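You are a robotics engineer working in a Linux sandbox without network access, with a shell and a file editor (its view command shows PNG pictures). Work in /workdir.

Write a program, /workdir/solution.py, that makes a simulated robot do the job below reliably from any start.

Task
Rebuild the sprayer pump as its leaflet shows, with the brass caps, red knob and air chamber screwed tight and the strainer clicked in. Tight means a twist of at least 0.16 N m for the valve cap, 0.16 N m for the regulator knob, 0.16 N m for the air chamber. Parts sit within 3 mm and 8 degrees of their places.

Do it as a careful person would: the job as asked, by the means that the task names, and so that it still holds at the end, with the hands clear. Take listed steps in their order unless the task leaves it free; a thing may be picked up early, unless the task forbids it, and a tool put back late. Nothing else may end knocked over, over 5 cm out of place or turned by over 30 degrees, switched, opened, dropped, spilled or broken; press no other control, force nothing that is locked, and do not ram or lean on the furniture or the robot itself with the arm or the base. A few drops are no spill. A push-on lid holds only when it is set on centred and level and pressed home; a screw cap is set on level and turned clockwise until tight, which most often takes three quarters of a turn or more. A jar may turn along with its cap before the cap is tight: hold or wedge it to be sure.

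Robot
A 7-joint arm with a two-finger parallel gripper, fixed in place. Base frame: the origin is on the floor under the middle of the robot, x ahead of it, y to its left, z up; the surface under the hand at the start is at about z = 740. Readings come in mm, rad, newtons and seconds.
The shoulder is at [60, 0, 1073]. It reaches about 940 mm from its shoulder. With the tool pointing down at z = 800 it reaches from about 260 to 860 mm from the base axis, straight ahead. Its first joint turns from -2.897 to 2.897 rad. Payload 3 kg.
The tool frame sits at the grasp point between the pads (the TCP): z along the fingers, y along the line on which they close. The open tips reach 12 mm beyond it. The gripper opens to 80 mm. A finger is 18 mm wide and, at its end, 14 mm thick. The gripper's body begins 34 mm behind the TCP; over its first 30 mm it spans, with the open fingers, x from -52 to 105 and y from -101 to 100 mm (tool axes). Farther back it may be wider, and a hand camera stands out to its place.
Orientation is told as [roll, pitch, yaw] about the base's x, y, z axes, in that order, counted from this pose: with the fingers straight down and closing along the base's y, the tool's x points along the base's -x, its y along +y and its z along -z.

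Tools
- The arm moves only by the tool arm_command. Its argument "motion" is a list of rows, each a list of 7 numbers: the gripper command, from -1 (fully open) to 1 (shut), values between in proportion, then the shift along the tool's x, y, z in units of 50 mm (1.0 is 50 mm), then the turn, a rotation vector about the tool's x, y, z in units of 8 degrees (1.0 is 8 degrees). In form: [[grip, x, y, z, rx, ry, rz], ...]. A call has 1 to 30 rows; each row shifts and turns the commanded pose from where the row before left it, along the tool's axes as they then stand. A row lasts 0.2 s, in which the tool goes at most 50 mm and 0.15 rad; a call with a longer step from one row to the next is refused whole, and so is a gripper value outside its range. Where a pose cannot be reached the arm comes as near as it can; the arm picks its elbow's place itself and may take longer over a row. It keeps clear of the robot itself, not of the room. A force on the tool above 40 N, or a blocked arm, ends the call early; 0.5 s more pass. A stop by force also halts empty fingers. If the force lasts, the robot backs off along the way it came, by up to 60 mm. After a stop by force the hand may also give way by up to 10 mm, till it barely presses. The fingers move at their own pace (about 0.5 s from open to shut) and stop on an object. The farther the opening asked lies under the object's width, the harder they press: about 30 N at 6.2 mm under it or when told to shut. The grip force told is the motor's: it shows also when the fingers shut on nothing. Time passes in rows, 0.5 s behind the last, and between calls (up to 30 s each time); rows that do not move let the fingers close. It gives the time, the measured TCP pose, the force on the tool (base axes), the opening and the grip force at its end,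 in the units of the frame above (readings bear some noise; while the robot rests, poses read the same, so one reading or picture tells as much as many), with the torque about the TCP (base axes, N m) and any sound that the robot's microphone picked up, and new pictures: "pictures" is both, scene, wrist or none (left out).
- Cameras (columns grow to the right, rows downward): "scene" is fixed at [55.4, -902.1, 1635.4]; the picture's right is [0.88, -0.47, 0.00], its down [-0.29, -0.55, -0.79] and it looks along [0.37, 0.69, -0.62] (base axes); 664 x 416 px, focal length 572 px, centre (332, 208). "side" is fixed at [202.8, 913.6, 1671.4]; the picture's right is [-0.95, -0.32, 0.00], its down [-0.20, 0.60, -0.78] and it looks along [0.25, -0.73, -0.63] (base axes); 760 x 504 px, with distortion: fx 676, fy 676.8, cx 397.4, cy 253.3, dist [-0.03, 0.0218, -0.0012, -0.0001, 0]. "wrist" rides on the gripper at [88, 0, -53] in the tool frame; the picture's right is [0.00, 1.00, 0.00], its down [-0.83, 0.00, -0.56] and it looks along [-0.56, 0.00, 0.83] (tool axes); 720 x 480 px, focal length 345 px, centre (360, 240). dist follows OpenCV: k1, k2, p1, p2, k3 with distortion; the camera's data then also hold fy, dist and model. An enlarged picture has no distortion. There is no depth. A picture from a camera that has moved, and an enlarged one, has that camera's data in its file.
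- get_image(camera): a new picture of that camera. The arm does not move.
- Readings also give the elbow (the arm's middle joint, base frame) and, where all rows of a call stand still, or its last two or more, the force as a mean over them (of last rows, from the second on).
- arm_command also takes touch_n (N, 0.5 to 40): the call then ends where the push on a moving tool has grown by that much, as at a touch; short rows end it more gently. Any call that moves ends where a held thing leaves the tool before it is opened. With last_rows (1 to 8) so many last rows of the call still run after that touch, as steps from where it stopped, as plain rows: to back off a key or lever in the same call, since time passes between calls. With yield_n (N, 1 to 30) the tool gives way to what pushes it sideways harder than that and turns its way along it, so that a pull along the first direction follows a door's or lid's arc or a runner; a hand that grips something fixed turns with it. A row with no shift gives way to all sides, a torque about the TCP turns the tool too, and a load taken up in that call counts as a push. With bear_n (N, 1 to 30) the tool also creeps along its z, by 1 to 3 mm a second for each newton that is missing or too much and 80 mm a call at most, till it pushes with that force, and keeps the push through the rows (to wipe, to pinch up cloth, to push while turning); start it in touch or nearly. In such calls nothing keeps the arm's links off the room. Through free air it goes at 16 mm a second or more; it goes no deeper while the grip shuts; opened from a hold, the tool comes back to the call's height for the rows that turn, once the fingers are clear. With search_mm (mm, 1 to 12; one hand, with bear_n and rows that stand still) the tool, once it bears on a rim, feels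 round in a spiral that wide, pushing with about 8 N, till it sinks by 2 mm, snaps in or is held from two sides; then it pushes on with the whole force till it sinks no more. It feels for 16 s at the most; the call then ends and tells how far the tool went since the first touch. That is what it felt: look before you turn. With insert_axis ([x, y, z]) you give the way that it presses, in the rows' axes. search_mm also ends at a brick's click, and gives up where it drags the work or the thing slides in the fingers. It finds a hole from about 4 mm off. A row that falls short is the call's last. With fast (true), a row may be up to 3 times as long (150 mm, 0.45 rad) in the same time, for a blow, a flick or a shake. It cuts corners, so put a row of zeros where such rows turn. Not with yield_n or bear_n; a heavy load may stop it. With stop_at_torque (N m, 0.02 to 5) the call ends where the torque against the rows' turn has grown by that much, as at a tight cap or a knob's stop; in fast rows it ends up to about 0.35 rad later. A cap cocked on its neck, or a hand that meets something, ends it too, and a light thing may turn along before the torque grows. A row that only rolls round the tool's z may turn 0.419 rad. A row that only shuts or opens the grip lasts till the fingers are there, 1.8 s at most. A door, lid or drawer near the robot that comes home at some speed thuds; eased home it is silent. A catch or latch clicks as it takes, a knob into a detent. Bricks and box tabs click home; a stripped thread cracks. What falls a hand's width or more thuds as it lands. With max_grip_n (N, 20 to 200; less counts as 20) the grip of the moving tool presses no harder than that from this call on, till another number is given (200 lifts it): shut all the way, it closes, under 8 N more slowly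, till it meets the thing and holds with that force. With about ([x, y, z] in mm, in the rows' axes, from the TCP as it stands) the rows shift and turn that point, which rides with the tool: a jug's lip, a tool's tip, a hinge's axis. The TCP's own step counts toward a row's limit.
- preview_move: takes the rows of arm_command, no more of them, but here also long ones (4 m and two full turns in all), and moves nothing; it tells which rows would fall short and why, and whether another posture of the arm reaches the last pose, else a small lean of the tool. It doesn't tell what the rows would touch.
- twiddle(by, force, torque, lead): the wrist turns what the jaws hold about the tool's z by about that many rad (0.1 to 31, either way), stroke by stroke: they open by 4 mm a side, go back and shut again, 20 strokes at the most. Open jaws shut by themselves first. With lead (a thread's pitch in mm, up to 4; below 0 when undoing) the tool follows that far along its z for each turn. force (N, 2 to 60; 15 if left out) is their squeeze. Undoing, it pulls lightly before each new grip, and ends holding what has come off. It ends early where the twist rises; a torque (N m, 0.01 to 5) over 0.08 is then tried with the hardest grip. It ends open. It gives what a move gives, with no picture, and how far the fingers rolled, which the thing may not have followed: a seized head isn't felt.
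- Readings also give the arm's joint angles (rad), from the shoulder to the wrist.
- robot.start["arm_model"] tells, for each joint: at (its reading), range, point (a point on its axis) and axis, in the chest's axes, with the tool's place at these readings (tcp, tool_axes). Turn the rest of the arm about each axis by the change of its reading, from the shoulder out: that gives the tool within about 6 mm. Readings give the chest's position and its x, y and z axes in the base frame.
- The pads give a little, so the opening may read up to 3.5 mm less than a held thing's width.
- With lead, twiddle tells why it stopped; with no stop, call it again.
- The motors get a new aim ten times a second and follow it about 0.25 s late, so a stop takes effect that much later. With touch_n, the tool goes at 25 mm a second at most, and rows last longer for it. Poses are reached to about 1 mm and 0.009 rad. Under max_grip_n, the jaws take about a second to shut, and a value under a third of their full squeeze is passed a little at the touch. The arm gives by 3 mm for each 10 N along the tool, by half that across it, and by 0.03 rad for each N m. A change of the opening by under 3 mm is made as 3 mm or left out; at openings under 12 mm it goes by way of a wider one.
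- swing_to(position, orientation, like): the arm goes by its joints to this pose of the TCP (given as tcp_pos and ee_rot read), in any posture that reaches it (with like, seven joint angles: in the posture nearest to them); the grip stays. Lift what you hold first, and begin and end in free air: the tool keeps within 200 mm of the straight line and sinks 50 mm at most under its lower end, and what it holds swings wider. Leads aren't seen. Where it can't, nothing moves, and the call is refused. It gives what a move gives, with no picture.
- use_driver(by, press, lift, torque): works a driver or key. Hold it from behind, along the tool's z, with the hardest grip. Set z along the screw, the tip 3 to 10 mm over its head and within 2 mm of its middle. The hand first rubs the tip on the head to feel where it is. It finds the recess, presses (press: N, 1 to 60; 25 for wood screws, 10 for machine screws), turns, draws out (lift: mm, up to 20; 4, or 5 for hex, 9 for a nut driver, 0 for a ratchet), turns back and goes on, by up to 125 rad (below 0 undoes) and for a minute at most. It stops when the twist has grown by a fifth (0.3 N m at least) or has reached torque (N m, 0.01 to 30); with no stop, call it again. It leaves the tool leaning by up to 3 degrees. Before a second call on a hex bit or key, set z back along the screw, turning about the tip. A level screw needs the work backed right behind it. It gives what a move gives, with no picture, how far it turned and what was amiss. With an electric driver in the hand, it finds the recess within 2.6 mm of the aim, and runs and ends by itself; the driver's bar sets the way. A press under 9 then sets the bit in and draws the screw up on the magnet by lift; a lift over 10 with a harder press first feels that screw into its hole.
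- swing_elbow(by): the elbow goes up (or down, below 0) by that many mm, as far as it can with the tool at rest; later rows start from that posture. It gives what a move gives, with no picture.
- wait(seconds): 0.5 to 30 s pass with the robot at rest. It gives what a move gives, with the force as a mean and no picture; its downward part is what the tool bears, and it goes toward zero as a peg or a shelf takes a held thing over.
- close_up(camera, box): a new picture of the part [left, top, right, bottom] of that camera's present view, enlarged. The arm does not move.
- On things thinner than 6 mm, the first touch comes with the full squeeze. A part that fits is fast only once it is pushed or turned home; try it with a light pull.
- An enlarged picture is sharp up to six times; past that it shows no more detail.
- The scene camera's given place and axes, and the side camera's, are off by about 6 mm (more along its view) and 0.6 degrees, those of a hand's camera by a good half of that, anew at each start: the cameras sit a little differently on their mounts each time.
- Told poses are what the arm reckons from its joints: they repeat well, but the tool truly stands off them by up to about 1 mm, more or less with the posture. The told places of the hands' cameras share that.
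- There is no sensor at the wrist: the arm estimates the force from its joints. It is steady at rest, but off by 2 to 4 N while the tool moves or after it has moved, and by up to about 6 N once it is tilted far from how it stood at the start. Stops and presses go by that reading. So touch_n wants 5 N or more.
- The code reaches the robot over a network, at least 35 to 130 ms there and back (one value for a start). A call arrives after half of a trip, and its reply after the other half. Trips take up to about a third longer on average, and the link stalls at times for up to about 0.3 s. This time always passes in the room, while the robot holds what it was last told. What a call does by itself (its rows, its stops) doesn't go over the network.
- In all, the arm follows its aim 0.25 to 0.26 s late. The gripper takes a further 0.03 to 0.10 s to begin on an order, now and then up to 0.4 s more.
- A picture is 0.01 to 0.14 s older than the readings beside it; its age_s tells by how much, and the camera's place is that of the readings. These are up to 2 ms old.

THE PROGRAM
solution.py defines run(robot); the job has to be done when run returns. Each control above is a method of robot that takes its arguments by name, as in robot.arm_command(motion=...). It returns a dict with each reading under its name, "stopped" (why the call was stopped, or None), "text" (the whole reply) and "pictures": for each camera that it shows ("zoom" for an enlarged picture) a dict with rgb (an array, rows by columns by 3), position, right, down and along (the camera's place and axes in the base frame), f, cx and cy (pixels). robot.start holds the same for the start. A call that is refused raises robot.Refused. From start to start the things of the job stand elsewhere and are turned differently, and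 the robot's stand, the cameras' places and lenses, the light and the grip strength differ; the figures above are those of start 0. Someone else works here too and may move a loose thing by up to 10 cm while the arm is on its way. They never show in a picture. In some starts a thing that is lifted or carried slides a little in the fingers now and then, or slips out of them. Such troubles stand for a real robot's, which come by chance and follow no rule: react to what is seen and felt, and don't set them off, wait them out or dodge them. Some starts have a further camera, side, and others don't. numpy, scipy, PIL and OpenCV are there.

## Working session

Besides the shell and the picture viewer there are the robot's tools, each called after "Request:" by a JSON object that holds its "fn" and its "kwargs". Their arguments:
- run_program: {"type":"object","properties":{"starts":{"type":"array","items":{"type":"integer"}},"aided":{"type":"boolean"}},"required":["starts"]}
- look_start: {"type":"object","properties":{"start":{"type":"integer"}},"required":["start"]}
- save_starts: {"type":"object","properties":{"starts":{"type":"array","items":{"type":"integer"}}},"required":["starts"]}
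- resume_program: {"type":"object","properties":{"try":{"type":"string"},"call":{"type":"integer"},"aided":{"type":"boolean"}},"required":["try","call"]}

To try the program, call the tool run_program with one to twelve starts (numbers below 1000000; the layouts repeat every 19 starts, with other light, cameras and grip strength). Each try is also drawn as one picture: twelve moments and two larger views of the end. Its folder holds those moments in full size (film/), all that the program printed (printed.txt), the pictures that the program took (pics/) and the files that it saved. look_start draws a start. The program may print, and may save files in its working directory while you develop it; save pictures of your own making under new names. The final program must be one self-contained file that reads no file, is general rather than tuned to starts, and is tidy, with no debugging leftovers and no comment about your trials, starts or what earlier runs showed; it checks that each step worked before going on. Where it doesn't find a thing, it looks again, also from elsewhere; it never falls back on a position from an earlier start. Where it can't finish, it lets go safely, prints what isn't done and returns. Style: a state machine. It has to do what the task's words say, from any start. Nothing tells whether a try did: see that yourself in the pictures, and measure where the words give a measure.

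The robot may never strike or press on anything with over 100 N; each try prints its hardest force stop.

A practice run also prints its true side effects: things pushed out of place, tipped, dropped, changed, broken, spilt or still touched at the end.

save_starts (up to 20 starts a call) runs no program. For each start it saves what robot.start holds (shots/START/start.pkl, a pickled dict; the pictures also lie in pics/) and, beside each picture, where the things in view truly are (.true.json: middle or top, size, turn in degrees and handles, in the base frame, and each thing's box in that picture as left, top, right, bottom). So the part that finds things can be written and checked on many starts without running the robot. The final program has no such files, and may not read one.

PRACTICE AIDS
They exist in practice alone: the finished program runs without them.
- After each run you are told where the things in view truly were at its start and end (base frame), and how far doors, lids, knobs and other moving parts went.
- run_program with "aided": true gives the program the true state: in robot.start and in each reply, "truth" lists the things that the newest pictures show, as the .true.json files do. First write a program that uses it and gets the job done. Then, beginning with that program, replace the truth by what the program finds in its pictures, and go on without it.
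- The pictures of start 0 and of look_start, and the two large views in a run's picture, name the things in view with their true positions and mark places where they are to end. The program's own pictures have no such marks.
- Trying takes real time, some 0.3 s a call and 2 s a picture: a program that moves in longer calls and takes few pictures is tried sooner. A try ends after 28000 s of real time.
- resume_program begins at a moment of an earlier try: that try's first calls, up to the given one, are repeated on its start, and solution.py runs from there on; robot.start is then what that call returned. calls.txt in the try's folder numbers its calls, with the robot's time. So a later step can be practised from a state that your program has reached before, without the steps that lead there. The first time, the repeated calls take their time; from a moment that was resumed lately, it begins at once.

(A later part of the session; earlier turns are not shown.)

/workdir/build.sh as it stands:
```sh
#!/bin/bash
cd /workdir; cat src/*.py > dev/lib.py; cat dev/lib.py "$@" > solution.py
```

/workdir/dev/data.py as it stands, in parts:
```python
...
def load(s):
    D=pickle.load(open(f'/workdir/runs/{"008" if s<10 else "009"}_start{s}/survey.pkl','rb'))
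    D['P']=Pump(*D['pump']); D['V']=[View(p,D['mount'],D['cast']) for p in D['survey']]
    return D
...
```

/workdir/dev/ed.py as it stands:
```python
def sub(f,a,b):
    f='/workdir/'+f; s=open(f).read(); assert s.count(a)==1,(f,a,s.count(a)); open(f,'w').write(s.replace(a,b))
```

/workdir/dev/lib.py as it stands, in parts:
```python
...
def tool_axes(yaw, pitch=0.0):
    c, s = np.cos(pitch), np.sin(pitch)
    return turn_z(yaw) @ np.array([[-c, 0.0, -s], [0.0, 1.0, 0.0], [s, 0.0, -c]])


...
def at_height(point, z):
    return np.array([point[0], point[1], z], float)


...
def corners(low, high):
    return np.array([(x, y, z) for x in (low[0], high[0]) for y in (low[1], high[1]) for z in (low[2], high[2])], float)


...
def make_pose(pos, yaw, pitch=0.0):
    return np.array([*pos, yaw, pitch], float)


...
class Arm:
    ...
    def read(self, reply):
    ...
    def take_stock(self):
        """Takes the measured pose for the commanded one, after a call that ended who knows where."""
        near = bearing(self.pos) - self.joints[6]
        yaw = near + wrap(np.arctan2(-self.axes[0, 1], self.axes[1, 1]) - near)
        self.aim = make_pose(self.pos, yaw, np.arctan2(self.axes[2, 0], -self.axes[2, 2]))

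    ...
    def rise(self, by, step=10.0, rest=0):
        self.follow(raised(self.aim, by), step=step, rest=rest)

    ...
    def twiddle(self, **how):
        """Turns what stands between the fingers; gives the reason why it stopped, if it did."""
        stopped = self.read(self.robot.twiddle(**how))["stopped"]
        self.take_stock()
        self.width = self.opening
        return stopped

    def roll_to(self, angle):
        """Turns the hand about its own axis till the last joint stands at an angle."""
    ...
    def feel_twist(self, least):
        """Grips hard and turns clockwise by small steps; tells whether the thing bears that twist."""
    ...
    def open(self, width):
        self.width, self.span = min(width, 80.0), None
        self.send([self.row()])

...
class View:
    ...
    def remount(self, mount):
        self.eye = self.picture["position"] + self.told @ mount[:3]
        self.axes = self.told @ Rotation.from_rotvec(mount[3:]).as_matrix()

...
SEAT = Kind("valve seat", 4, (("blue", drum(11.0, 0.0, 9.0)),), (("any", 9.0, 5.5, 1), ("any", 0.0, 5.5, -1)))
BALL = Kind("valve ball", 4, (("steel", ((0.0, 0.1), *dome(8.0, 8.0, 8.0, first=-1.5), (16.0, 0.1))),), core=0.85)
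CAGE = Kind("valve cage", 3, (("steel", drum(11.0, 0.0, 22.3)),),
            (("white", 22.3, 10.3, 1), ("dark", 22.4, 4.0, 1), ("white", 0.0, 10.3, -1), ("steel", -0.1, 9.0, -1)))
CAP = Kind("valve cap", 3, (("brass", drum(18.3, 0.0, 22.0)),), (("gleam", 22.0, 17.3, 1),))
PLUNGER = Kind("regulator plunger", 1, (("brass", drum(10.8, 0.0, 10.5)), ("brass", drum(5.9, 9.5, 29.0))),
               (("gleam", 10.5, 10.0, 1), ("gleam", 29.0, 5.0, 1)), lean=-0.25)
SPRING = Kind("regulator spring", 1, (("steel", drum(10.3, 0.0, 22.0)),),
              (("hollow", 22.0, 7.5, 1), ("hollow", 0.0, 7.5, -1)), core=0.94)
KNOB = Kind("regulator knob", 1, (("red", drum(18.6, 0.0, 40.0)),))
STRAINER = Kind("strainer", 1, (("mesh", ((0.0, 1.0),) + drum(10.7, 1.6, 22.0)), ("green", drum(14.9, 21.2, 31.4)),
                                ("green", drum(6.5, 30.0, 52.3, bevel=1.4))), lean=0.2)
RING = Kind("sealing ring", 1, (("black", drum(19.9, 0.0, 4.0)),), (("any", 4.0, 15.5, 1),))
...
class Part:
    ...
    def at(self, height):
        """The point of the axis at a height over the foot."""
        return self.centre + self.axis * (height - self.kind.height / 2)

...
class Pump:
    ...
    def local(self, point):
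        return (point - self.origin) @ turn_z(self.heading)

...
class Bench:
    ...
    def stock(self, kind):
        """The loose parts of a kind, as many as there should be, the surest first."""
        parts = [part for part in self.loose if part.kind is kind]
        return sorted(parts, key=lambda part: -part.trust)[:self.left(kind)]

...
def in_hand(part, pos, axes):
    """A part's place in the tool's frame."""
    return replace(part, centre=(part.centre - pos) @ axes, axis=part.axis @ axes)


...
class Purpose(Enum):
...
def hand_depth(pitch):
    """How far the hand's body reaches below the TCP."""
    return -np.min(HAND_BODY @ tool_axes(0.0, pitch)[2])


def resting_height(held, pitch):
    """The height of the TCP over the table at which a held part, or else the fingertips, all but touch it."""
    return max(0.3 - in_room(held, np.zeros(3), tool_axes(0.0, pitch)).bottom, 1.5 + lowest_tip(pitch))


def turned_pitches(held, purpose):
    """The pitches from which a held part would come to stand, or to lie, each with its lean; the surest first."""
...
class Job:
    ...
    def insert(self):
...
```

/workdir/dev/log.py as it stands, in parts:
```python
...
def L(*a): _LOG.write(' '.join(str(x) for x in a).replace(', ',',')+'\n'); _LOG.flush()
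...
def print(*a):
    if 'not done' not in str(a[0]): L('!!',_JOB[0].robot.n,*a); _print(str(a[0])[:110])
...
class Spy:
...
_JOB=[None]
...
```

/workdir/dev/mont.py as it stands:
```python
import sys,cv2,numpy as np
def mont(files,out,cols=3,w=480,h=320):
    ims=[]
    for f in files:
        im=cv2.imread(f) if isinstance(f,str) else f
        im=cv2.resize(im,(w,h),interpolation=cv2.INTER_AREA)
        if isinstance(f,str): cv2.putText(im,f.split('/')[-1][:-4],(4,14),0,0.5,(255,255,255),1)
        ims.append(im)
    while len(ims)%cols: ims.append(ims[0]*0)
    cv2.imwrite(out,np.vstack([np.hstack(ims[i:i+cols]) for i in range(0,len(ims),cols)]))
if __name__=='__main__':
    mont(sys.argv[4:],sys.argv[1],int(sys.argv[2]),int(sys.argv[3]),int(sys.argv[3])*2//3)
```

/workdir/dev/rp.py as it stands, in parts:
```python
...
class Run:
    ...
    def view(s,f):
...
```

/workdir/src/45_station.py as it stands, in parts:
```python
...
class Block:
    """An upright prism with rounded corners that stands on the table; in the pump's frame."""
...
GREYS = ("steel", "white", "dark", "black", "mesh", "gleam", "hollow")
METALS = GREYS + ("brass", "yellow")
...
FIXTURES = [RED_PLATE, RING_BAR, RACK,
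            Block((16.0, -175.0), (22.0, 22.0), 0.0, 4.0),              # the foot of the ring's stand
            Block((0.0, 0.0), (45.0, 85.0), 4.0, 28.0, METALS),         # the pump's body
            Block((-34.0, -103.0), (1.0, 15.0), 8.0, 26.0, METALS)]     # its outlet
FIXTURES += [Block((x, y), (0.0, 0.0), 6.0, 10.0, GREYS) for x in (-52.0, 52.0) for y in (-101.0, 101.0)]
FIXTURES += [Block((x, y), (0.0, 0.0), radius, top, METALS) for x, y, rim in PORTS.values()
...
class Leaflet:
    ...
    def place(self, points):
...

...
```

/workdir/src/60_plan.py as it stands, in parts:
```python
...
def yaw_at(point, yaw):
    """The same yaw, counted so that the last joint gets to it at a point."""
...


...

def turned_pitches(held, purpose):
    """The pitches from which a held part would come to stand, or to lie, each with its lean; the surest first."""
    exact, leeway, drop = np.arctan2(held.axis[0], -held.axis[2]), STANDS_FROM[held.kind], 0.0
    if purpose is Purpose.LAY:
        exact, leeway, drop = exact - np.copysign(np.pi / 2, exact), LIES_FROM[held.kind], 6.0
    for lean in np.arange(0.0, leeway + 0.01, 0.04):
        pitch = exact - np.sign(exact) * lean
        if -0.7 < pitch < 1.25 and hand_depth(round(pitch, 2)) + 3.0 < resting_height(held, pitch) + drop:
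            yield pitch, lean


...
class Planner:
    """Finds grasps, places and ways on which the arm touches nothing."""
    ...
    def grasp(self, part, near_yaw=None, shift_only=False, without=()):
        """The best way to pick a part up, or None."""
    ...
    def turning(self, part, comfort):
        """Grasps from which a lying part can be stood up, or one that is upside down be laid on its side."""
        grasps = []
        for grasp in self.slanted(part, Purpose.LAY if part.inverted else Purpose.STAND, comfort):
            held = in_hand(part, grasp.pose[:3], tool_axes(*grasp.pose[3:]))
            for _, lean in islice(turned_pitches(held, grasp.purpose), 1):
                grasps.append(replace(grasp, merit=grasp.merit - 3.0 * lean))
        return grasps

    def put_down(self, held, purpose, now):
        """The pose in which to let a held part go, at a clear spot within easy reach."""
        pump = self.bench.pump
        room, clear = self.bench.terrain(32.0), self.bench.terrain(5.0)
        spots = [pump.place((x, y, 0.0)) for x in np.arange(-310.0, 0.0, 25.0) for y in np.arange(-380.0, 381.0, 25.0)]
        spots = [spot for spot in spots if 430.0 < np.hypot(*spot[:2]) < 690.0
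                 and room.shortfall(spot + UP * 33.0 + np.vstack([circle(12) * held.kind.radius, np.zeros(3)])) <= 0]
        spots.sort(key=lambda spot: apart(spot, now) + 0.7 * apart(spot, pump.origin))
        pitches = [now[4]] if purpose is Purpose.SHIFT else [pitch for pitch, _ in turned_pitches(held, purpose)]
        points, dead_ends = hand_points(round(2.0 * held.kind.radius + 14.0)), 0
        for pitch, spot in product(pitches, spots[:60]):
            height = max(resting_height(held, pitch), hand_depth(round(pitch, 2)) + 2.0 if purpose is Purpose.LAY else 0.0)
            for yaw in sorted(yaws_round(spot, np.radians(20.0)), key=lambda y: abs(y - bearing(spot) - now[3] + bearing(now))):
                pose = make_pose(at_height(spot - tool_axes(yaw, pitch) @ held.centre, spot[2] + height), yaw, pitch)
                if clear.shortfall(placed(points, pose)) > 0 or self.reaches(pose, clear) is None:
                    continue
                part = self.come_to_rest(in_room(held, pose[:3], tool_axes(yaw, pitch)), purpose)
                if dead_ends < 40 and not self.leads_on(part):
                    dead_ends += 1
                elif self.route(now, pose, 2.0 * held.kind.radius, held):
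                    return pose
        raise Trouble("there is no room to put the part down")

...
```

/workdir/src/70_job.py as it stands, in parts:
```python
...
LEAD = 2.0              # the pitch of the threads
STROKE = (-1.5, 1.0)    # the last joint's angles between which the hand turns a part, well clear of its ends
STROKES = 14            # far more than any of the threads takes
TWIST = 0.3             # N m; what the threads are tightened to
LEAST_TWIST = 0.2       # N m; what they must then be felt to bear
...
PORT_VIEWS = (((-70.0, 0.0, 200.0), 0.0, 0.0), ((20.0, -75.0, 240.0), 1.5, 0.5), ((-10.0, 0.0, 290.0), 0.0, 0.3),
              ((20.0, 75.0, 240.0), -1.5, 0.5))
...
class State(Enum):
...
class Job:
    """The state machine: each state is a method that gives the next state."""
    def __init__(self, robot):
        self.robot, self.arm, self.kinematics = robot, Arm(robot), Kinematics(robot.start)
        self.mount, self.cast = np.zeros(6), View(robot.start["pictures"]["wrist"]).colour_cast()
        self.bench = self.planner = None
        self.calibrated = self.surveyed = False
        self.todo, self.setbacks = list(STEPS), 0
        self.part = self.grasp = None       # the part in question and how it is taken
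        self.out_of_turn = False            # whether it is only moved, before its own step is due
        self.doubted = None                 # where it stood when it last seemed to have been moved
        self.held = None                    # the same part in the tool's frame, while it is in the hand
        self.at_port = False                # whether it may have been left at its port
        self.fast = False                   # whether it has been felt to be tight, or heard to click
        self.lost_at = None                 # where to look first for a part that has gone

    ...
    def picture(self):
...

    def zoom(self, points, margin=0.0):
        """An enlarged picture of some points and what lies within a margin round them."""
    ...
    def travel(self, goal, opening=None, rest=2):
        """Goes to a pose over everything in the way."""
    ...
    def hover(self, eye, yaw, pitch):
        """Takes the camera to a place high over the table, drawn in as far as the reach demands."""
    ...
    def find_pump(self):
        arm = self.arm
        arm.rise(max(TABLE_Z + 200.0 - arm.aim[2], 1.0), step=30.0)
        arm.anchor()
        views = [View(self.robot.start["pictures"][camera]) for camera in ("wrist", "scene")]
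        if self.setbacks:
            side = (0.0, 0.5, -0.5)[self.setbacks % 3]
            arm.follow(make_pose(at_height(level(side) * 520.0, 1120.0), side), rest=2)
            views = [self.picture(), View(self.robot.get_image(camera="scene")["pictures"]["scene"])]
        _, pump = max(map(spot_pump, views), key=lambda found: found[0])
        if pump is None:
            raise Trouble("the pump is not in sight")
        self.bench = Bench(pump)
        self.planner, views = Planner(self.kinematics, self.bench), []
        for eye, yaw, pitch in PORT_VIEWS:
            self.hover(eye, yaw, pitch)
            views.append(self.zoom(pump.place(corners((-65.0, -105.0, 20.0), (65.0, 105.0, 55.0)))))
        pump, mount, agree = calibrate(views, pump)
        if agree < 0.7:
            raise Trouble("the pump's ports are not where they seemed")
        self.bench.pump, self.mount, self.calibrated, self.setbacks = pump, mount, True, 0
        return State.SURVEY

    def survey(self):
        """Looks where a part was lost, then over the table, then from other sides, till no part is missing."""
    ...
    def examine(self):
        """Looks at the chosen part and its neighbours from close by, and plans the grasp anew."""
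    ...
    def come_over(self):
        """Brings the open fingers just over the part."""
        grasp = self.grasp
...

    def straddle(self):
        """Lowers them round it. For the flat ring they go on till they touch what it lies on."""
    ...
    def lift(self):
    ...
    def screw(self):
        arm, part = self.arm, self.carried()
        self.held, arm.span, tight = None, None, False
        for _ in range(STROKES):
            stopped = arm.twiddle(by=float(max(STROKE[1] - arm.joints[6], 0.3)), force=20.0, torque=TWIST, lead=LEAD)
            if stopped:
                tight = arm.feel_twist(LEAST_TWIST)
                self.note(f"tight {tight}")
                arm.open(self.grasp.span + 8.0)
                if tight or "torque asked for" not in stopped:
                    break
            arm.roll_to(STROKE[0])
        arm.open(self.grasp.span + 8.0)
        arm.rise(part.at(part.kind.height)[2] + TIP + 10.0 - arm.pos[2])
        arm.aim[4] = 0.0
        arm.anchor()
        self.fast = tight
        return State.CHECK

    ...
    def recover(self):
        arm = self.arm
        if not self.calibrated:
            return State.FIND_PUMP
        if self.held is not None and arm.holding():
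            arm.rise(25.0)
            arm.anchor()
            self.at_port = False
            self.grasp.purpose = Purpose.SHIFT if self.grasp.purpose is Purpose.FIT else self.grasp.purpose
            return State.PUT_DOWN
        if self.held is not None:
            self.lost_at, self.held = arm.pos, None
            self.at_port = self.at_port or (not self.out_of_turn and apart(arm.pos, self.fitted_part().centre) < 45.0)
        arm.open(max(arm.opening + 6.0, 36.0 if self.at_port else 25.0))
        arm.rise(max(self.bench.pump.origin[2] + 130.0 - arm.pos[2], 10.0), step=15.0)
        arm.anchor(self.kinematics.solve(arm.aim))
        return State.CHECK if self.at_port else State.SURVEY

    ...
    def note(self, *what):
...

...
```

```bash
cd /workdir && cat dev/rp.py; ls runs/032_start68/pics | tail -8
```

```text
"""helpers: pictures of a run"""
import sys,pickle,json,glob,cv2,numpy as np; sys.path.insert(0,'/workdir/dev')
from lib import *
from mont import mont
class Run:
    def __init__(s,name):
        s.d=f'/workdir/runs/{name}'; s.D=pickle.load(open(s.d+'/rec.pkl','rb')); r=s.D['rec'][0]
        s.mount,s.cast=r['mount'],r['cast']; s.bench=Bench(Pump(*s.D['pump']),Leaflet(*s.D['leaflet']))
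        s.files=sorted(glob.glob(s.d+'/pics/*.png'),key=lambda f:int(f.split('/')[-1].split('_')[0]))
    def view(s,f):
        j=json.load(open(f[:-4]+'.json')); j={k:np.array(v) if isinstance(v,list) else v for k,v in j.items()}
        j['rgb']=cv2.imread(f)[...,::-1]; return View(j,s.mount,s.cast)
def draw(im,v,p,c=(0,255,0)):
    for pts,_,_ in p.outline(v):
        for x in v.project(pts): cv2.circle(im,tuple(int(a) for a in x),1,c,-1)
    return im
def bgr(v): return np.ascontiguousarray(v.rgb[...,::-1]).astype(np.uint8)
964_zoom.json
964_zoom.png
980_zoom.json
980_zoom.png
982_zoom.json
982_zoom.png
999_zoom.json
999_zoom.png
```

```bash
cd /workdir && cat > dev/t30.py <<'E'
import sys,glob,re,pickle,numpy as np
sys.path.insert(0,'/workdir/dev')
from lib import *
for d in sorted(sum([glob.glob(f'/workdir/runs/{g}_start*') for g in sys.argv[1:]],[])):
    try: D=pickle.load(open(d+'/rec.pkl','rb'))
    except Exception: continue
    pump=Pump(*D['pump']); log=open(d+'/log.txt').read().split('\n')
    tr={int(l.split()[0]):l for l in open(d+'/trace.txt')}
    P=lambda n:np.array(eval(re.findall(r'\[[-\d.,]+\]',tr[n])[0]))
    for i,l in enumerate(log):
        if l.startswith('!!') and 'slipped' in l:
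            n=int(l.split()[1]); pre=[x for x in log[:i] if ' pre ' in x][-1].split()
            m=max(k for k in tr if k<n and float(re.search(r' g([\d.]+)',tr[k]).group(1))<3)+1
            while m not in tr: m+=1
            ks=[k for k in sorted(tr) if m<=k<=n]; path=sum(np.linalg.norm(P(a)-P(b)) for a,b in zip(ks,ks[1:]))
            print(d[-11:],n,pre[2],pre[4],'at',pump.local(P(n)).round(),'from',pump.local(P(m)).round(),'path',round(path),'t',round(float(tr[n].split()[1])-float(tr[m].split()[1]),1),'|',[x for x in log if 'END' in x][0])
E
timeout 100 python dev/t30.py 028 030 031 032
```

```text
028_start19 484 cap FIT at [-250. -170.   67.] from [-251. -170.   18.] path 49 t 2.2 | END 0
028_start20 374 cage SHIFT at [188. 269.  67.] from [188. 270.  20.] path 47 t 2.2 | END 0
028_start20 687 strainer FIT at [ 28. -81. 106.] from [ -84. -255.   46.] path 257 t 4.4 | END 0
028_start26 691 spring SHIFT at [  2. 213.  64.] from [108. 264.  15.] path 167 t 3.5 | END 0
030_start31 386 cap FIT at [-35.  64.  85.] from [-139.  -13.   18.] path 180 t 3.8 | END 0
030_start41 599 plunger FIT at [-204.   -6.   75.] from [-204.   -6.   26.] path 49 t 2.3 | END 2
030_start41 656 spring FIT at [-27. 297.  69.] from [-46. 369.  20.] path 124 t 3.5 | END 2
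030_start41 674 spring FIT at [-40. 344.  69.] from [-39. 345.  20.] path 49 t 2.1 | END 2
030_start41 828 ring FIT at [ 23. -89. 103.] from [  11. -191.   27.] path 155 t 3.8 | END 2
032_start59 539 cap FIT at [-34. -64.  84.] from [ -60. -181.   18.] path 169 t 4.4 | END 0
032_start60 585 cap FIT at [-34. -64.  84.] from [-134.  -80.   18.] path 153 t 4.0 | END 3
032_start61 776 chamber SHIFT at [  81. -325.   81.] from [  81. -325.   31.] path 50 t 2.6 | END 0
032_start61 813 chamber STAND at [-110. -160.   79.] from [-110. -160.   29.] path 50 t 2.7 | END 0
032_start68 144 seat SHIFT at [-86. 170.  27.] from [239. 356.  17.] path 550 t 9.0 | END 2
032_start68 858 ring FIT at [ 28. -15. 102.] from [   8. -190.   28.] path 226 t 5.1 | END 2
```

```bash
cd /workdir && python - <<'E'
import sys; sys.path.insert(0,'dev')
from rp import *
ims=[cv2.resize(cv2.imread(f'runs/032_start68/pics/{n}_zoom.png'),(400,400)) for n in (864,866,882,884)]
cv2.imwrite('dev/o.png',np.hstack(ims))
E
```

```text
[ WARN:0@0.334] global loadsave.cpp:275 findDecoder imread_('runs/032_start68/pics/864_zoom.png'): can't open/read file: check file path/integrity
Traceback (most recent call last):
  File "<stdin>", line 3, in <module>
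cv2.error: OpenCV(4.12.0) /io/opencv/modules/imgproc/src/resize.cpp:4208: error: (-215:Assertion failed) !ssize.empty() in function 'resize'
```

```bash
cd /workdir; ls runs/032_start68/pics/*.png | xargs -n1 basename | sort -n | tr '\n' ' ' | cut -c1-1500; echo; cat src/40_pump.py | head -40; cat dev/drop.py; cat dev/res.py
```

```text
000_scene.png 000_side.png 000_wrist.png 006_zoom.png 009_zoom.png 012_zoom.png 016_zoom.png 020_wrist.png 022_wrist.png 025_wrist.png 028_wrist.png 031_wrist.png 033_wrist.png 037_wrist.png 038_zoom.png 043_zoom.png 056_zoom.png 057_zoom.png 074_zoom.png 078_wrist.png 079_zoom.png 084_zoom.png 097_zoom.png 098_zoom.png 114_zoom.png 119_wrist.png 120_zoom.png 123_zoom.png 136_zoom.png 137_zoom.png 148_zoom.png 153_wrist.png 154_zoom.png 160_zoom.png 177_wrist.png 180_wrist.png 181_zoom.png 185_zoom.png 196_zoom.png 197_zoom.png 211_zoom.png 215_wrist.png 216_zoom.png 219_zoom.png 226_zoom.png 241_zoom.png 245_wrist.png 246_zoom.png 249_zoom.png 261_zoom.png 275_zoom.png 279_wrist.png 280_zoom.png 283_zoom.png 291_zoom.png 306_zoom.png 309_wrist.png 310_zoom.png 314_zoom.png 326_zoom.png 333_wrist.png 334_zoom.png 337_zoom.png 348_zoom.png 363_zoom.png 366_wrist.png 367_zoom.png 370_zoom.png 382_zoom.png 403_wrist.png 404_zoom.png 409_zoom.png 420_zoom.png 441_wrist.png 442_zoom.png 445_zoom.png 453_zoom.png 472_wrist.png 473_zoom.png 478_zoom.png 489_zoom.png 535_wrist.png 536_zoom.png 540_zoom.png 551_zoom.png 598_wrist.png 599_zoom.png 602_zoom.png 611_zoom.png 617_wrist.png 618_zoom.png 621_zoom.png 632_zoom.png 675_wrist.png 676_zoom.png 679_zoom.png 690_zoom.png 710_wrist.png 711_zoom.png 714_zoom.png 724_zoom.png 743_wrist.png 744_zoom.png 747_zoom.png 758_zoom.png 806_wrist.png 807_zoom.png 810_zoom.png 823_zoom.png 829_wrist.png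 830_zoom.png 833_zoom.png 844_zoom.png 


# ------------------------------------------------------------------------------------ the pump

# The pump's frame: origin on the table under its middle, x from the valve row to the back row.
PORTS = {"valve 1": (-34.0, 64.0, 47.0), "valve 2": (-34.0, 0.0, 47.0), "valve 3": (-34.0, -64.0, 47.0),
         "regulator": (34.0, 72.0, 55.0), "chamber": (34.0, 0.0, 47.0), "inlet": (34.0, -72.0, 47.0)}
BORE_FLOOR, BORE_RADIUS, RIM_RADIUS, DRAIN_RADIUS, NECK_RADIUS = 22.2, 12.0, 13.0, 4.3, 15.0
PLATE = (61.0, 111.0, 6.0)              # half length, half width, height


@dataclass
class Pump:
    origin: np.ndarray
    heading: float

    def place(self, local):
        return self.origin + np.asarray(local, float) @ turn_z(self.heading).T

    def local(self, point):
        return (point - self.origin) @ turn_z(self.heading)

    def rim(self, port):
        return self.place(PORTS[port])


def spot_pump(view):
    """The best match of a red plate with six brass necks in a picture: (score, Pump)."""
    cell, half = 4.0, 34
    red, blue, _ = view.tints()
    xs, ys = np.arange(100.0, 1100.0, cell), np.arange(-900.0, 900.0, cell)
    ground = np.stack(np.meshgrid(xs, ys, [0.0], indexing="ij"), axis=-1)[:, :, 0]

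    def from_above(mask, height):
        pixels = view.project(ground + UP * (TABLE_Z + height))
        return sample(mask.astype(np.float32), pixels) * view.shows(pixels)

    reds = from_above((red > 0.6) & (blue > -0.5), PLATE[2])
    brass = from_above((blue < -0.6) & (red < 0.75), 42.0)
    span = np.arange(-half, half + 1) * cell
    patch = np.stack(np.meshgrid(span, span, [0.0], indexing="ij"), axis=-1)[:, :, 0]

# ---- experiment: drop parts over the pump
def run(robot):
    job=_JOB[0]=Job(Spy(robot)); rng=np.random.default_rng(zlib.crc32(np.asarray(robot.start['pictures']['wrist']['rgb']).tobytes())); out=[]
    def top():
        job.travel(camera_pose(job.bench.pump.place((-10.0,0.0,290.0)),job.bench.pump.heading,0.3),80.0)
        v=job.zoom(job.bench.pump.place(corners((-75.0,-125.0,0.0),(75.0,125.0,55.0)))); return v
    try:
        job.find_pump(); job.survey(); B=job.bench
        v=top(); out.append(dict(kind=None,pic=v.picture,truth=job.robot.truth))
        for kind in [SEAT,BALL,CAGE,CAP,SEAT,BALL,CAGE,PLUNGER,SPRING,BALL,RING,CAP]:
            try:
                opts=[(g,p) for p in B.stock(kind) if (g:=job.planner.grasp(p)) and g.purpose is Purpose.FIT]
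                if not opts: continue
                job.grasp,job.part=max(opts,key=lambda o:o[0].merit); job.setbacks=0
                if job.examine() is not State.PICK or job.grasp.purpose is not Purpose.FIT: continue
                start=job.part.centre.copy()
                job.come_over(); job.straddle(); job.lift()
                loc=np.array([rng.uniform(-45,45),rng.uniform(-85,85),0.0]); spot=B.pump.place(loc)
                pose=make_pose(at_height(spot,740+66+job.held.at(0.0)[2]),yaw_at(spot,job.arm.aim[3]))
                job.travel(pose); job.arm.open(job.arm.opening+10); job.held=None; job.arm.rise(30.0,rest=4)
                v=top(); pic=job.picture(); T=[t for t in job.robot.truth if t['name']==kind.name]
                out.append(dict(kind=kind.name,loc=loc,pic=v.picture,truth=job.robot.truth))
                L('DROP',kind.name,R(loc[:2],0),[(R(B.pump.local(np.array(t['centre'])),0),t['tilt']) for t in T if apart(t['centre'],B.pump.origin)<260])
                B.fitted=[]; 
            except Trouble as e:
                L('trouble',e); job.held=None; job.arm.take_stock(); job.arm.open(60); job.arm.rise(60)
    except Exception: L(traceback.format_exc())
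    pickle.dump(dict(out=out,mount=job.mount,cast=job.cast,pump=(job.bench.pump.origin,job.bench.pump.heading)),open('drop.pkl','wb'))
# resume snippet: rebuilds robot.start, finds the pump, then CHECKs the port where a seat is wedged
def run(robot):
    import glob
    rep=robot.wait(seconds=0.5)
    st=pickle.load(open('/workdir/shots/0/start.pkl','rb'))
    robot.arm_command(motion=[[-0.5,0,0,-0.5,0,0,0]]*6)
    rep=robot.arm_command(motion=[[-1,0,0,0,0,0,0]]*2,pictures='both')
    spy=Spy(robot); spy.start={**st,**robot.start,**rep}
    job=_JOB[0]=Job(spy); job.setbacks=3
    def choose():
        if getattr(job,'once',0): return State.LEAVE
        job.once=1
        job.hover((-10.0,0.0,290.0),0.0,0.3); job.picture()
        T=[t for t in spy.truth if t['name']=='valve seat' and t['centre'][2]>772]
        L('wedged',T)
        port=min(PORTS,key=lambda p:apart(job.bench.pump.rim(p),T[0]['centre']))
        job.todo=[(SEAT,port)]; job.part=job.fitted_part(); return State.CHECK
    job.choose=choose; job.survey=lambda: State.CHOOSE
    try: job.run()
    except Exception: L(traceback.format_exc()); _print(traceback.format_exc()[-400:])
    L('END',len(job.todo))
    pickle.dump(dict(rec=_REC,pump=job.bench and (job.bench.pump.origin,job.bench.pump.heading)),open('rec.pkl','wb'))
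```

```bash
cd /workdir && python - <<'E'
import sys; sys.path.insert(0,'dev')
from rp import *
r=Run('032_start68')
fs=[f for f in r.files if int(f.split('/')[-1].split('_')[0])>858][:4]
fs=[f'runs/032_start68/pics/{n}_zoom.png' for n in ('006','009','012','016')]+fs[:1]+fs[2:3]
print([cv2.imread(f).shape for f in fs])
def fit(im,w=520,h=400):
    s=min(w/im.shape[1],h/im.shape[0]); im=cv2.resize(im,None,fx=s,fy=s,interpolation=cv2.INTER_AREA); o=np.zeros((h,w,3),np.uint8); o[:im.shape[0],:im.shape[1]]=im; return o
ims=[fit(cv2.imread(f)) for f in fs]
cv2.imwrite('dev/o.png',np.vstack([np.hstack(ims[:3]),np.hstack(ims[3:])]))
E
```

```text
[(480, 720, 3), (480, 720, 3), (480, 720, 3), (480, 720, 3), (480, 720, 3), (480, 720, 3)]
```

View /workdir/dev/o.png

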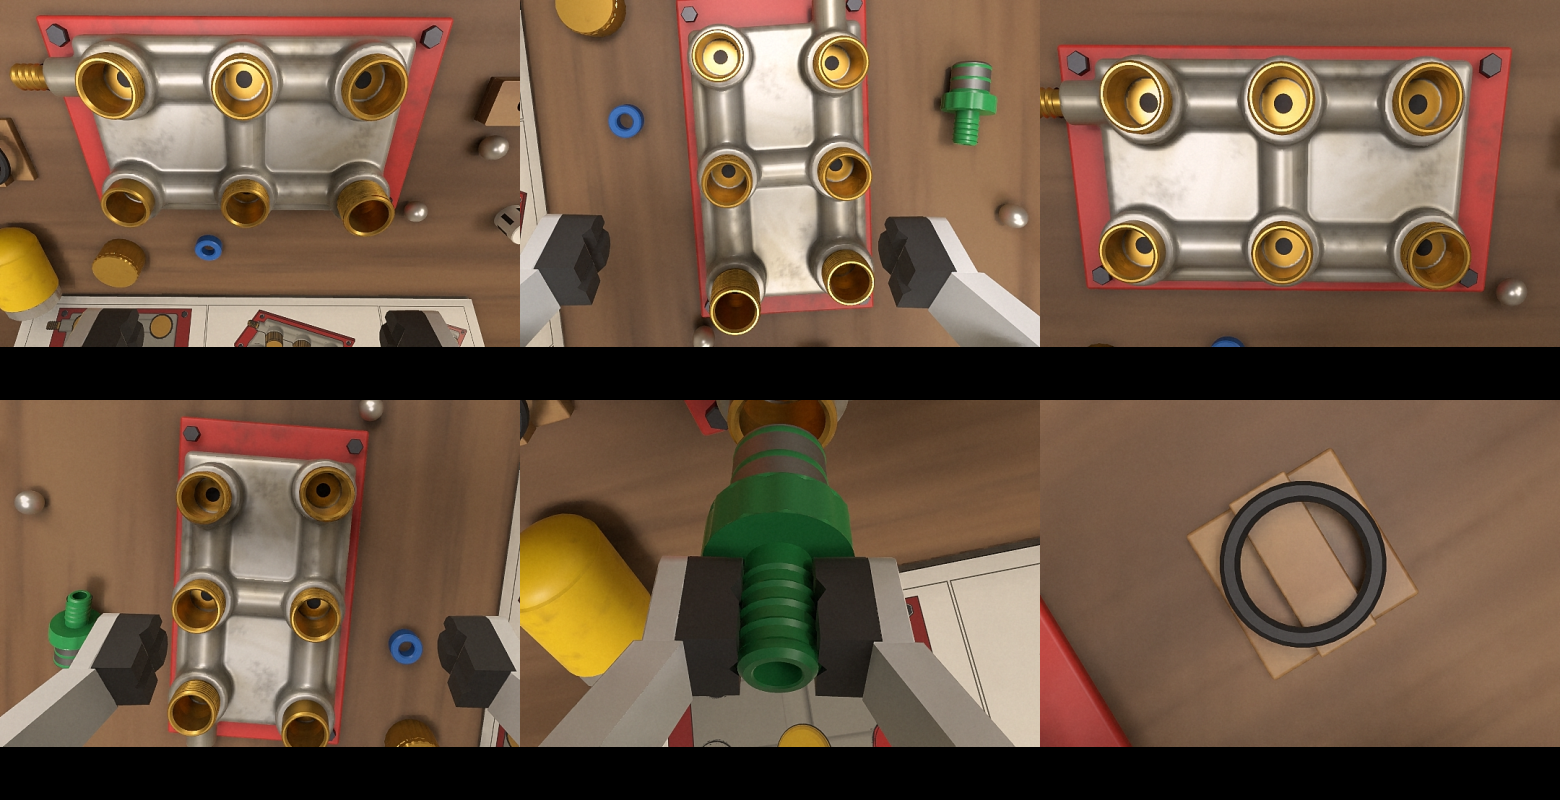

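```bash
cd /workdir && awk '$1>=805 && $1<=814' runs/032_start60/trace.txt | sed -e 's/arm_command//' | cut -c1-100; cat > dev/t31.py <<'E'
import sys; sys.path.insert(0,'dev')
from rp import *
r=Run('032_start60'); rec=[x for x in r.D['rec'] if x['what']=='pre'][-1]
p=Part(STRAINER,rec['centre'],rec['axis']); print(p.centre,p.axis,p.bottom)
import re
l=[x for x in open('runs/032_start60/trace.txt') if x.startswith('811 ')][0]
pos,rot=[np.array(eval(a)) for a in re.findall(r'\[[-\d.,]+\]',l)[:2]]
axes=Rotation.from_euler("xyz", rot).as_matrix() @ tool_axes(0.0)
h=in_hand(p,pos,axes); print(h.centre,h.axis,np.arctan2(h.axis[0],-h.axis[2]))
print(list(turned_pitches(h,Purpose.STAND)))
for pitch in (1.05,1.1,1.15,1.2,1.25): print(pitch,hand_depth(pitch)+3,resting_height(h,pitch))
E
timeout 100 python dev/t31.py
```

```text
805 1542.4  ['touch_n'] [541.6,-276.6,767.1] [-0.004,-0.199,-2.127] o42.0 g0.1 F[0.6,-1.2,0.6] T[-0.
806 1543.4  [] [541.6,-276.7,765.0] [-0.004,-0.199,-2.127] o42.0 g0.0 F[1.0,-0.8,0.4] T[-0.09,0.14,0
807 1544.3  [] [541.6,-276.6,765.1] [-0.004,-0.197,-2.127] o42.0 g0.0 F[1.0,-0.8,0.5] T[-0.09,0.15,0
808 1545.3  [] [541.1,-277.4,765.2] [-0.004,-0.197,-2.127] o42.0 g0.1 F[0.9,-0.4,0.3] T[-0.06,0.25,0
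809 1546.3  [] [540.4,-276.4,764.1] [-0.004,-0.199,-2.127] o42.0 g0.1 F[1.2,-0.2,0.1] T[-0.03,0.3,0.
810 1547.3  [] [541.0,-277.3,765.2] [-0.004,-0.197,-2.127] o42.0 g0.1 F[1.0,0.3,-0.1] T[-0.09,0.21,0
811 1549.0  [] [540.9,-277.2,765.0] [-0.004,-0.197,-2.127] o28.6 g30.4 F[1.0,0.3,-0.1] T[-0.1,0.21,0
812 1549.9  [] [540.7,-277.1,777.2] [-0.004,-0.197,-2.129] o28.6 g30.7 F[2.2,-0.8,-1.7] T[-0.03,0.4,
813 1551.1  [] [541.4,-276.7,802.4] [-0.004,-0.197,-2.127] o28.6 g29.7 F[0.4,0.6,-0.4] T[-0.24,0.1,0
814 1551.9 swing_to ['position','like','orientation'] [540.6,-277.7,802.4] [-0.004,-0.197,-2.127] o2
[ 541.28134904 -276.6282255   755.05424154] [0.5195427  0.831027   0.19866933] 739.6267718028349
[2.62030707 0.06046462 9.61877329] [ 0.92222204  0.00092916 -0.38665961] 1.1737894252599543
[]
1.05 26.212881623652898 28.88647040432526
1.1 29.384553380469242 28.480358859361406
1.15 32.49027749464417 28.003821034012816
1.2 35.522291273322125 27.510439294751546
1.25 38.473016261098664 26.99661088930263
```

```bash
cd /workdir && python - <<'E'
import re
for s in (8,9,10):
    seen=set()
    for l in open(f'runs/029_start{s}/log.txt'):
        if l.startswith('DROP'):
            head,rest=l.split('[(',1) if '[(' in l else (l,'')
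            items=re.findall(r'\[[-\d.,]+\],\d+',rest); new=[i for i in items if i not in seen]; seen|=set(items)
            print(head.strip()[5:],'->',' '.join(new)[:110].replace('.0',''))
E
```

```text
valve seat [28.0,-81.0] -> [9,-129,3],180 [-122,145,3],0
valve ball [-25.0,-32.0] -> [-154,15,7],0 [-126,83,7],0 [154,-32,7],149 [-127,190,7],0
valve cage [-4.0,85.0] -> [-75,241,10],0 [-11,88,31],0
valve cap [34.0,33.0] -> [-14,31,38],152 [-58,-229,10],0
valve seat [20.0,24.0] -> [19,42,29],29
valve ball [39.0,-69.0] -> [36,-69,29],26
valve cage [-24.0,12.0] -> 
regulator plunger [32.0,-23.0] -> [-6,-47,29],105
valve ball [-30.0,46.0] -> 
sealing ring [8.0,-58.0] -> [15,-65,36],52
valve cap [15.0,78.0] -> 
valve seat [-9.0,-54.0] -> [-147,157,4],0 [94,-28,4],180 [-182,-10,4],0
valve ball [-6.0,-53.0] -> [-6,-53,29],0 [100,98,8],0
valve cage [16.0,-82.0] [] -> 
valve cap [33.0,-83.0] [] -> 
valve seat [33.0,-17.0] [] -> 
valve ball [-28.0,57.0] [] -> 
valve cage [25.0,17.0] [] -> 
regulator plunger [26.0,-63.0] [] -> 
regulator spring [-40.0,36.0] [] -> 
valve ball [45.0,62.0] [] -> 
valve cap [29.0,-38.0] [] -> 
valve seat [21.0,74.0] -> [-88,-144,4],0 [82,-11,4],0 [3,210,11],90
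valve ball [42.0,55.0] -> [-62,224,8],0 [-217,60,8],0 [46,-173,8],79
valve cage [28.0,-12.0] -> [107,-28,11],90
valve cap [-14.0,-10.0] -> [-99,13,11],0 [-1,-30,32],180
valve seat [39.0,-50.0] -> [100,94,11],90 [77,-16,4],0
valve ball [1.0,66.0] -> [-0,65,29],1
valve cage [-40.0,-7.0] -> [-82,-78,11],180
regulator plunger [-11.0,60.0] -> [-1,29,35],0
regulator spring [35.0,-64.0] -> [34,-75,51],32
valve ball [-5.0,-57.0] -> [-15,128,8],154 [-4,-57,29],0
sealing ring [16.0,70.0] -> [18,116,7],165
valve cap [39.0,19.0] -> 
```

```bash
cd /workdir && python - <<'E'
import sys; sys.path.insert(0,'dev')
from ed import sub
sub('60_plan.py','''def turned_pitches(held, purpose):
    """The pitches from which a held part would come to stand, or to lie, each with its lean; the surest first."""
''','''def turned_pitches(held, purpose, room):
    """The pitches from which a held part would come to stand, or to lie, each with its lean; the surest first.

    They leave so much room under the hand's body.
    """
''') if False else None
E
cat dev/ed.py
```

```text
def sub(f,a,b):
    f='/workdir/'+f; s=open(f).read(); assert s.count(a)==1,(f,a,s.count(a)); open(f,'w').write(s.replace(a,b))
```

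```bash
cd /workdir && python - <<'E'
import sys; sys.path.insert(0,'dev')
from ed import sub
sub('src/60_plan.py','''def turned_pitches(held, purpose):
    """The pitches from which a held part would come to stand, or to lie, each with its lean; the surest first."""
''','''def turned_pitches(held, purpose, room):
    """The pitches from which a held part would come to stand, or to lie, each with its lean; the surest first.

    They leave so much room under the hand's body.
    """
''')
sub('src/60_plan.py','hand_depth(round(pitch, 2)) + 3.0 < resting_height','hand_depth(round(pitch, 2)) + room < resting_height')
sub('src/60_plan.py','islice(turned_pitches(held, grasp.purpose), 1)','islice(turned_pitches(held, grasp.purpose, 3.5), 1)')
sub('src/60_plan.py','for pitch, _ in turned_pitches(held, purpose)]','for pitch, _ in turned_pitches(held, purpose, 2.0)]')
sub('src/70_job.py','''            self.grasp.purpose = Purpose.SHIFT if self.grasp.purpose is Purpose.FIT else self.grasp.purpose
''','''            if self.grasp.purpose is Purpose.FIT or self.setbacks > 3:
                self.grasp.purpose = Purpose.SHIFT
''')
sub('src/70_job.py','''        self.held, arm.span, tight = None, None, False
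        for _ in range(STROKES):
            stopped = arm.twiddle(by=float(max(STROKE[1] - arm.joints[6], 0.3)), force=20.0, torque=TWIST, lead=LEAD)
            if stopped:
                tight = arm.feel_twist(LEAST_TWIST)
                self.note(f"tight {tight}")
                arm.open(self.grasp.span + 8.0)
                if tight or "torque asked for" not in stopped:
                    break
            arm.roll_to(STROKE[0])
        arm.open(self.grasp.span + 8.0)
''','''        self.held, arm.span, tight, stops = None, None, False, 0
        for _ in range(STROKES):
            if arm.twiddle(by=float(max(STROKE[1] - arm.joints[6], 0.3)), force=20.0, torque=TWIST, lead=LEAD):
                tight, stops = arm.feel_twist(LEAST_TWIST), stops + 1
                self.note(f"tight {tight}")
            arm.open(self.grasp.span + 9.0)
            if tight or stops > 2:
                break
            arm.roll_to(STROKE[0])
''')
sub('src/45_station.py','''            Block((0.0, 0.0), (45.0, 85.0), 4.0, 28.0, METALS),         # the pump's body
''','''            Block((0.0, 0.0), (45.0, 85.0), 4.0, 22.0, METALS),         # the pump's body
''')
sub('src/45_station.py','''FIXTURES += [Block((x, y), (0.0, 0.0), 6.0, 10.0, GREYS)''','''FIXTURES += [Block((x, 0.0), half, 10.0, 28.0, METALS) for x, half in ((-34, (0, 64)), (34, (0, 72)), (0, (34, 0)))]  # pipes
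FIXTURES += [Block((x, y), (0.0, 0.0), 6.0, 10.0, GREYS)''')
sub('src/70_job.py','''        self.planner, views = Planner(self.kinematics, self.bench), []
        for eye, yaw, pitch in PORT_VIEWS:
            self.hover(eye, yaw, pitch)
            views.append(self.zoom(pump.place(corners((-65.0, -105.0, 20.0), (65.0, 105.0, 55.0)))))
''','''        self.planner, views, self.first_looks = Planner(self.kinematics, self.bench), [], []
        for eye, yaw, pitch in PORT_VIEWS:
            self.hover(eye, yaw, pitch)
            views.append(self.zoom(pump.place(corners((-65.0, -105.0, 20.0), (65.0, 105.0, 55.0)))))
            self.first_looks.append((arm.aim.copy(), self.picture()))
''')
sub('src/70_job.py','''        self.bench.pump, self.mount, self.calibrated, self.setbacks = pump, mount, True, 0
''','''        for _, view in self.first_looks:
            view.remount(mount)
        self.bench.pump, self.mount, self.calibrated, self.setbacks = pump, mount, True, 0
''')
sub('src/70_job.py','''        self.calibrated = self.surveyed = False
''','''        self.calibrated = self.surveyed = False
        self.first_looks = []               # poses round the pump, with what they showed before any part was touched
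''')
E
cat > dev/drop.py <<'E'

# ---- experiment: drop parts over the pump, four wide views after each
def run(robot):
    job=_JOB[0]=Job(Spy(robot)); rng=np.random.default_rng(zlib.crc32(np.asarray(robot.start['pictures']['wrist']['rgb']).tobytes())); out=[]
    def looks():
        pics=[];T=[]
        for pose,_ in job.first_looks:
            job.travel(pose,80.0); pics.append(job.picture().picture); T+=job.robot.truth
        return pics,T
    try:
        job.find_pump(); out.append(dict(kind=None,pics=[v.picture for _,v in job.first_looks],truth=[])); job.survey(); B=job.bench
        for kind in [RING,SEAT,BALL,CAGE,CAP,SPRING,PLUNGER,BALL,CAGE,SEAT,KNOB]:
            try:
                opts=[(g,p) for p in B.stock(kind) if (g:=job.planner.grasp(p)) and g.purpose is Purpose.FIT]
                if not opts: continue
                job.grasp,job.part=max(opts,key=lambda o:o[0].merit); job.setbacks=0
                if job.examine() is not State.PICK or job.grasp.purpose is not Purpose.FIT: continue
                job.come_over(); job.straddle(); job.lift()
                loc=np.array([rng.uniform(-22,22),rng.uniform(-95,95),0.0]); spot=B.pump.place(loc)
                pose=make_pose(at_height(spot,740+66+job.held.at(0.0)[2]),yaw_at(spot,job.arm.aim[3]))
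                job.travel(pose); job.arm.open(job.arm.opening+10); job.held=None; job.arm.rise(30.0,rest=4)
                pics,T=looks()
                out.append(dict(kind=kind.name,loc=loc,pics=pics,truth=T,loose=[(p.kind.name,p.centre,p.axis) for p in B.loose]))
            except Trouble as e:
                L('trouble',e); job.held=None; job.arm.take_stock(); job.arm.open(60); job.arm.rise(60)
    except Exception: L(traceback.format_exc())
    pickle.dump(dict(out=out,mount=job.mount,cast=job.cast,pump=(job.bench.pump.origin,job.bench.pump.heading),leaflet=(job.bench.leaflet.foot,job.bench.leaflet.turn)),open('drop.pkl','wb'))
E
./build.sh dev/log.py dev/drop.py && python -c "import solution"
```

```text
(no output)
```

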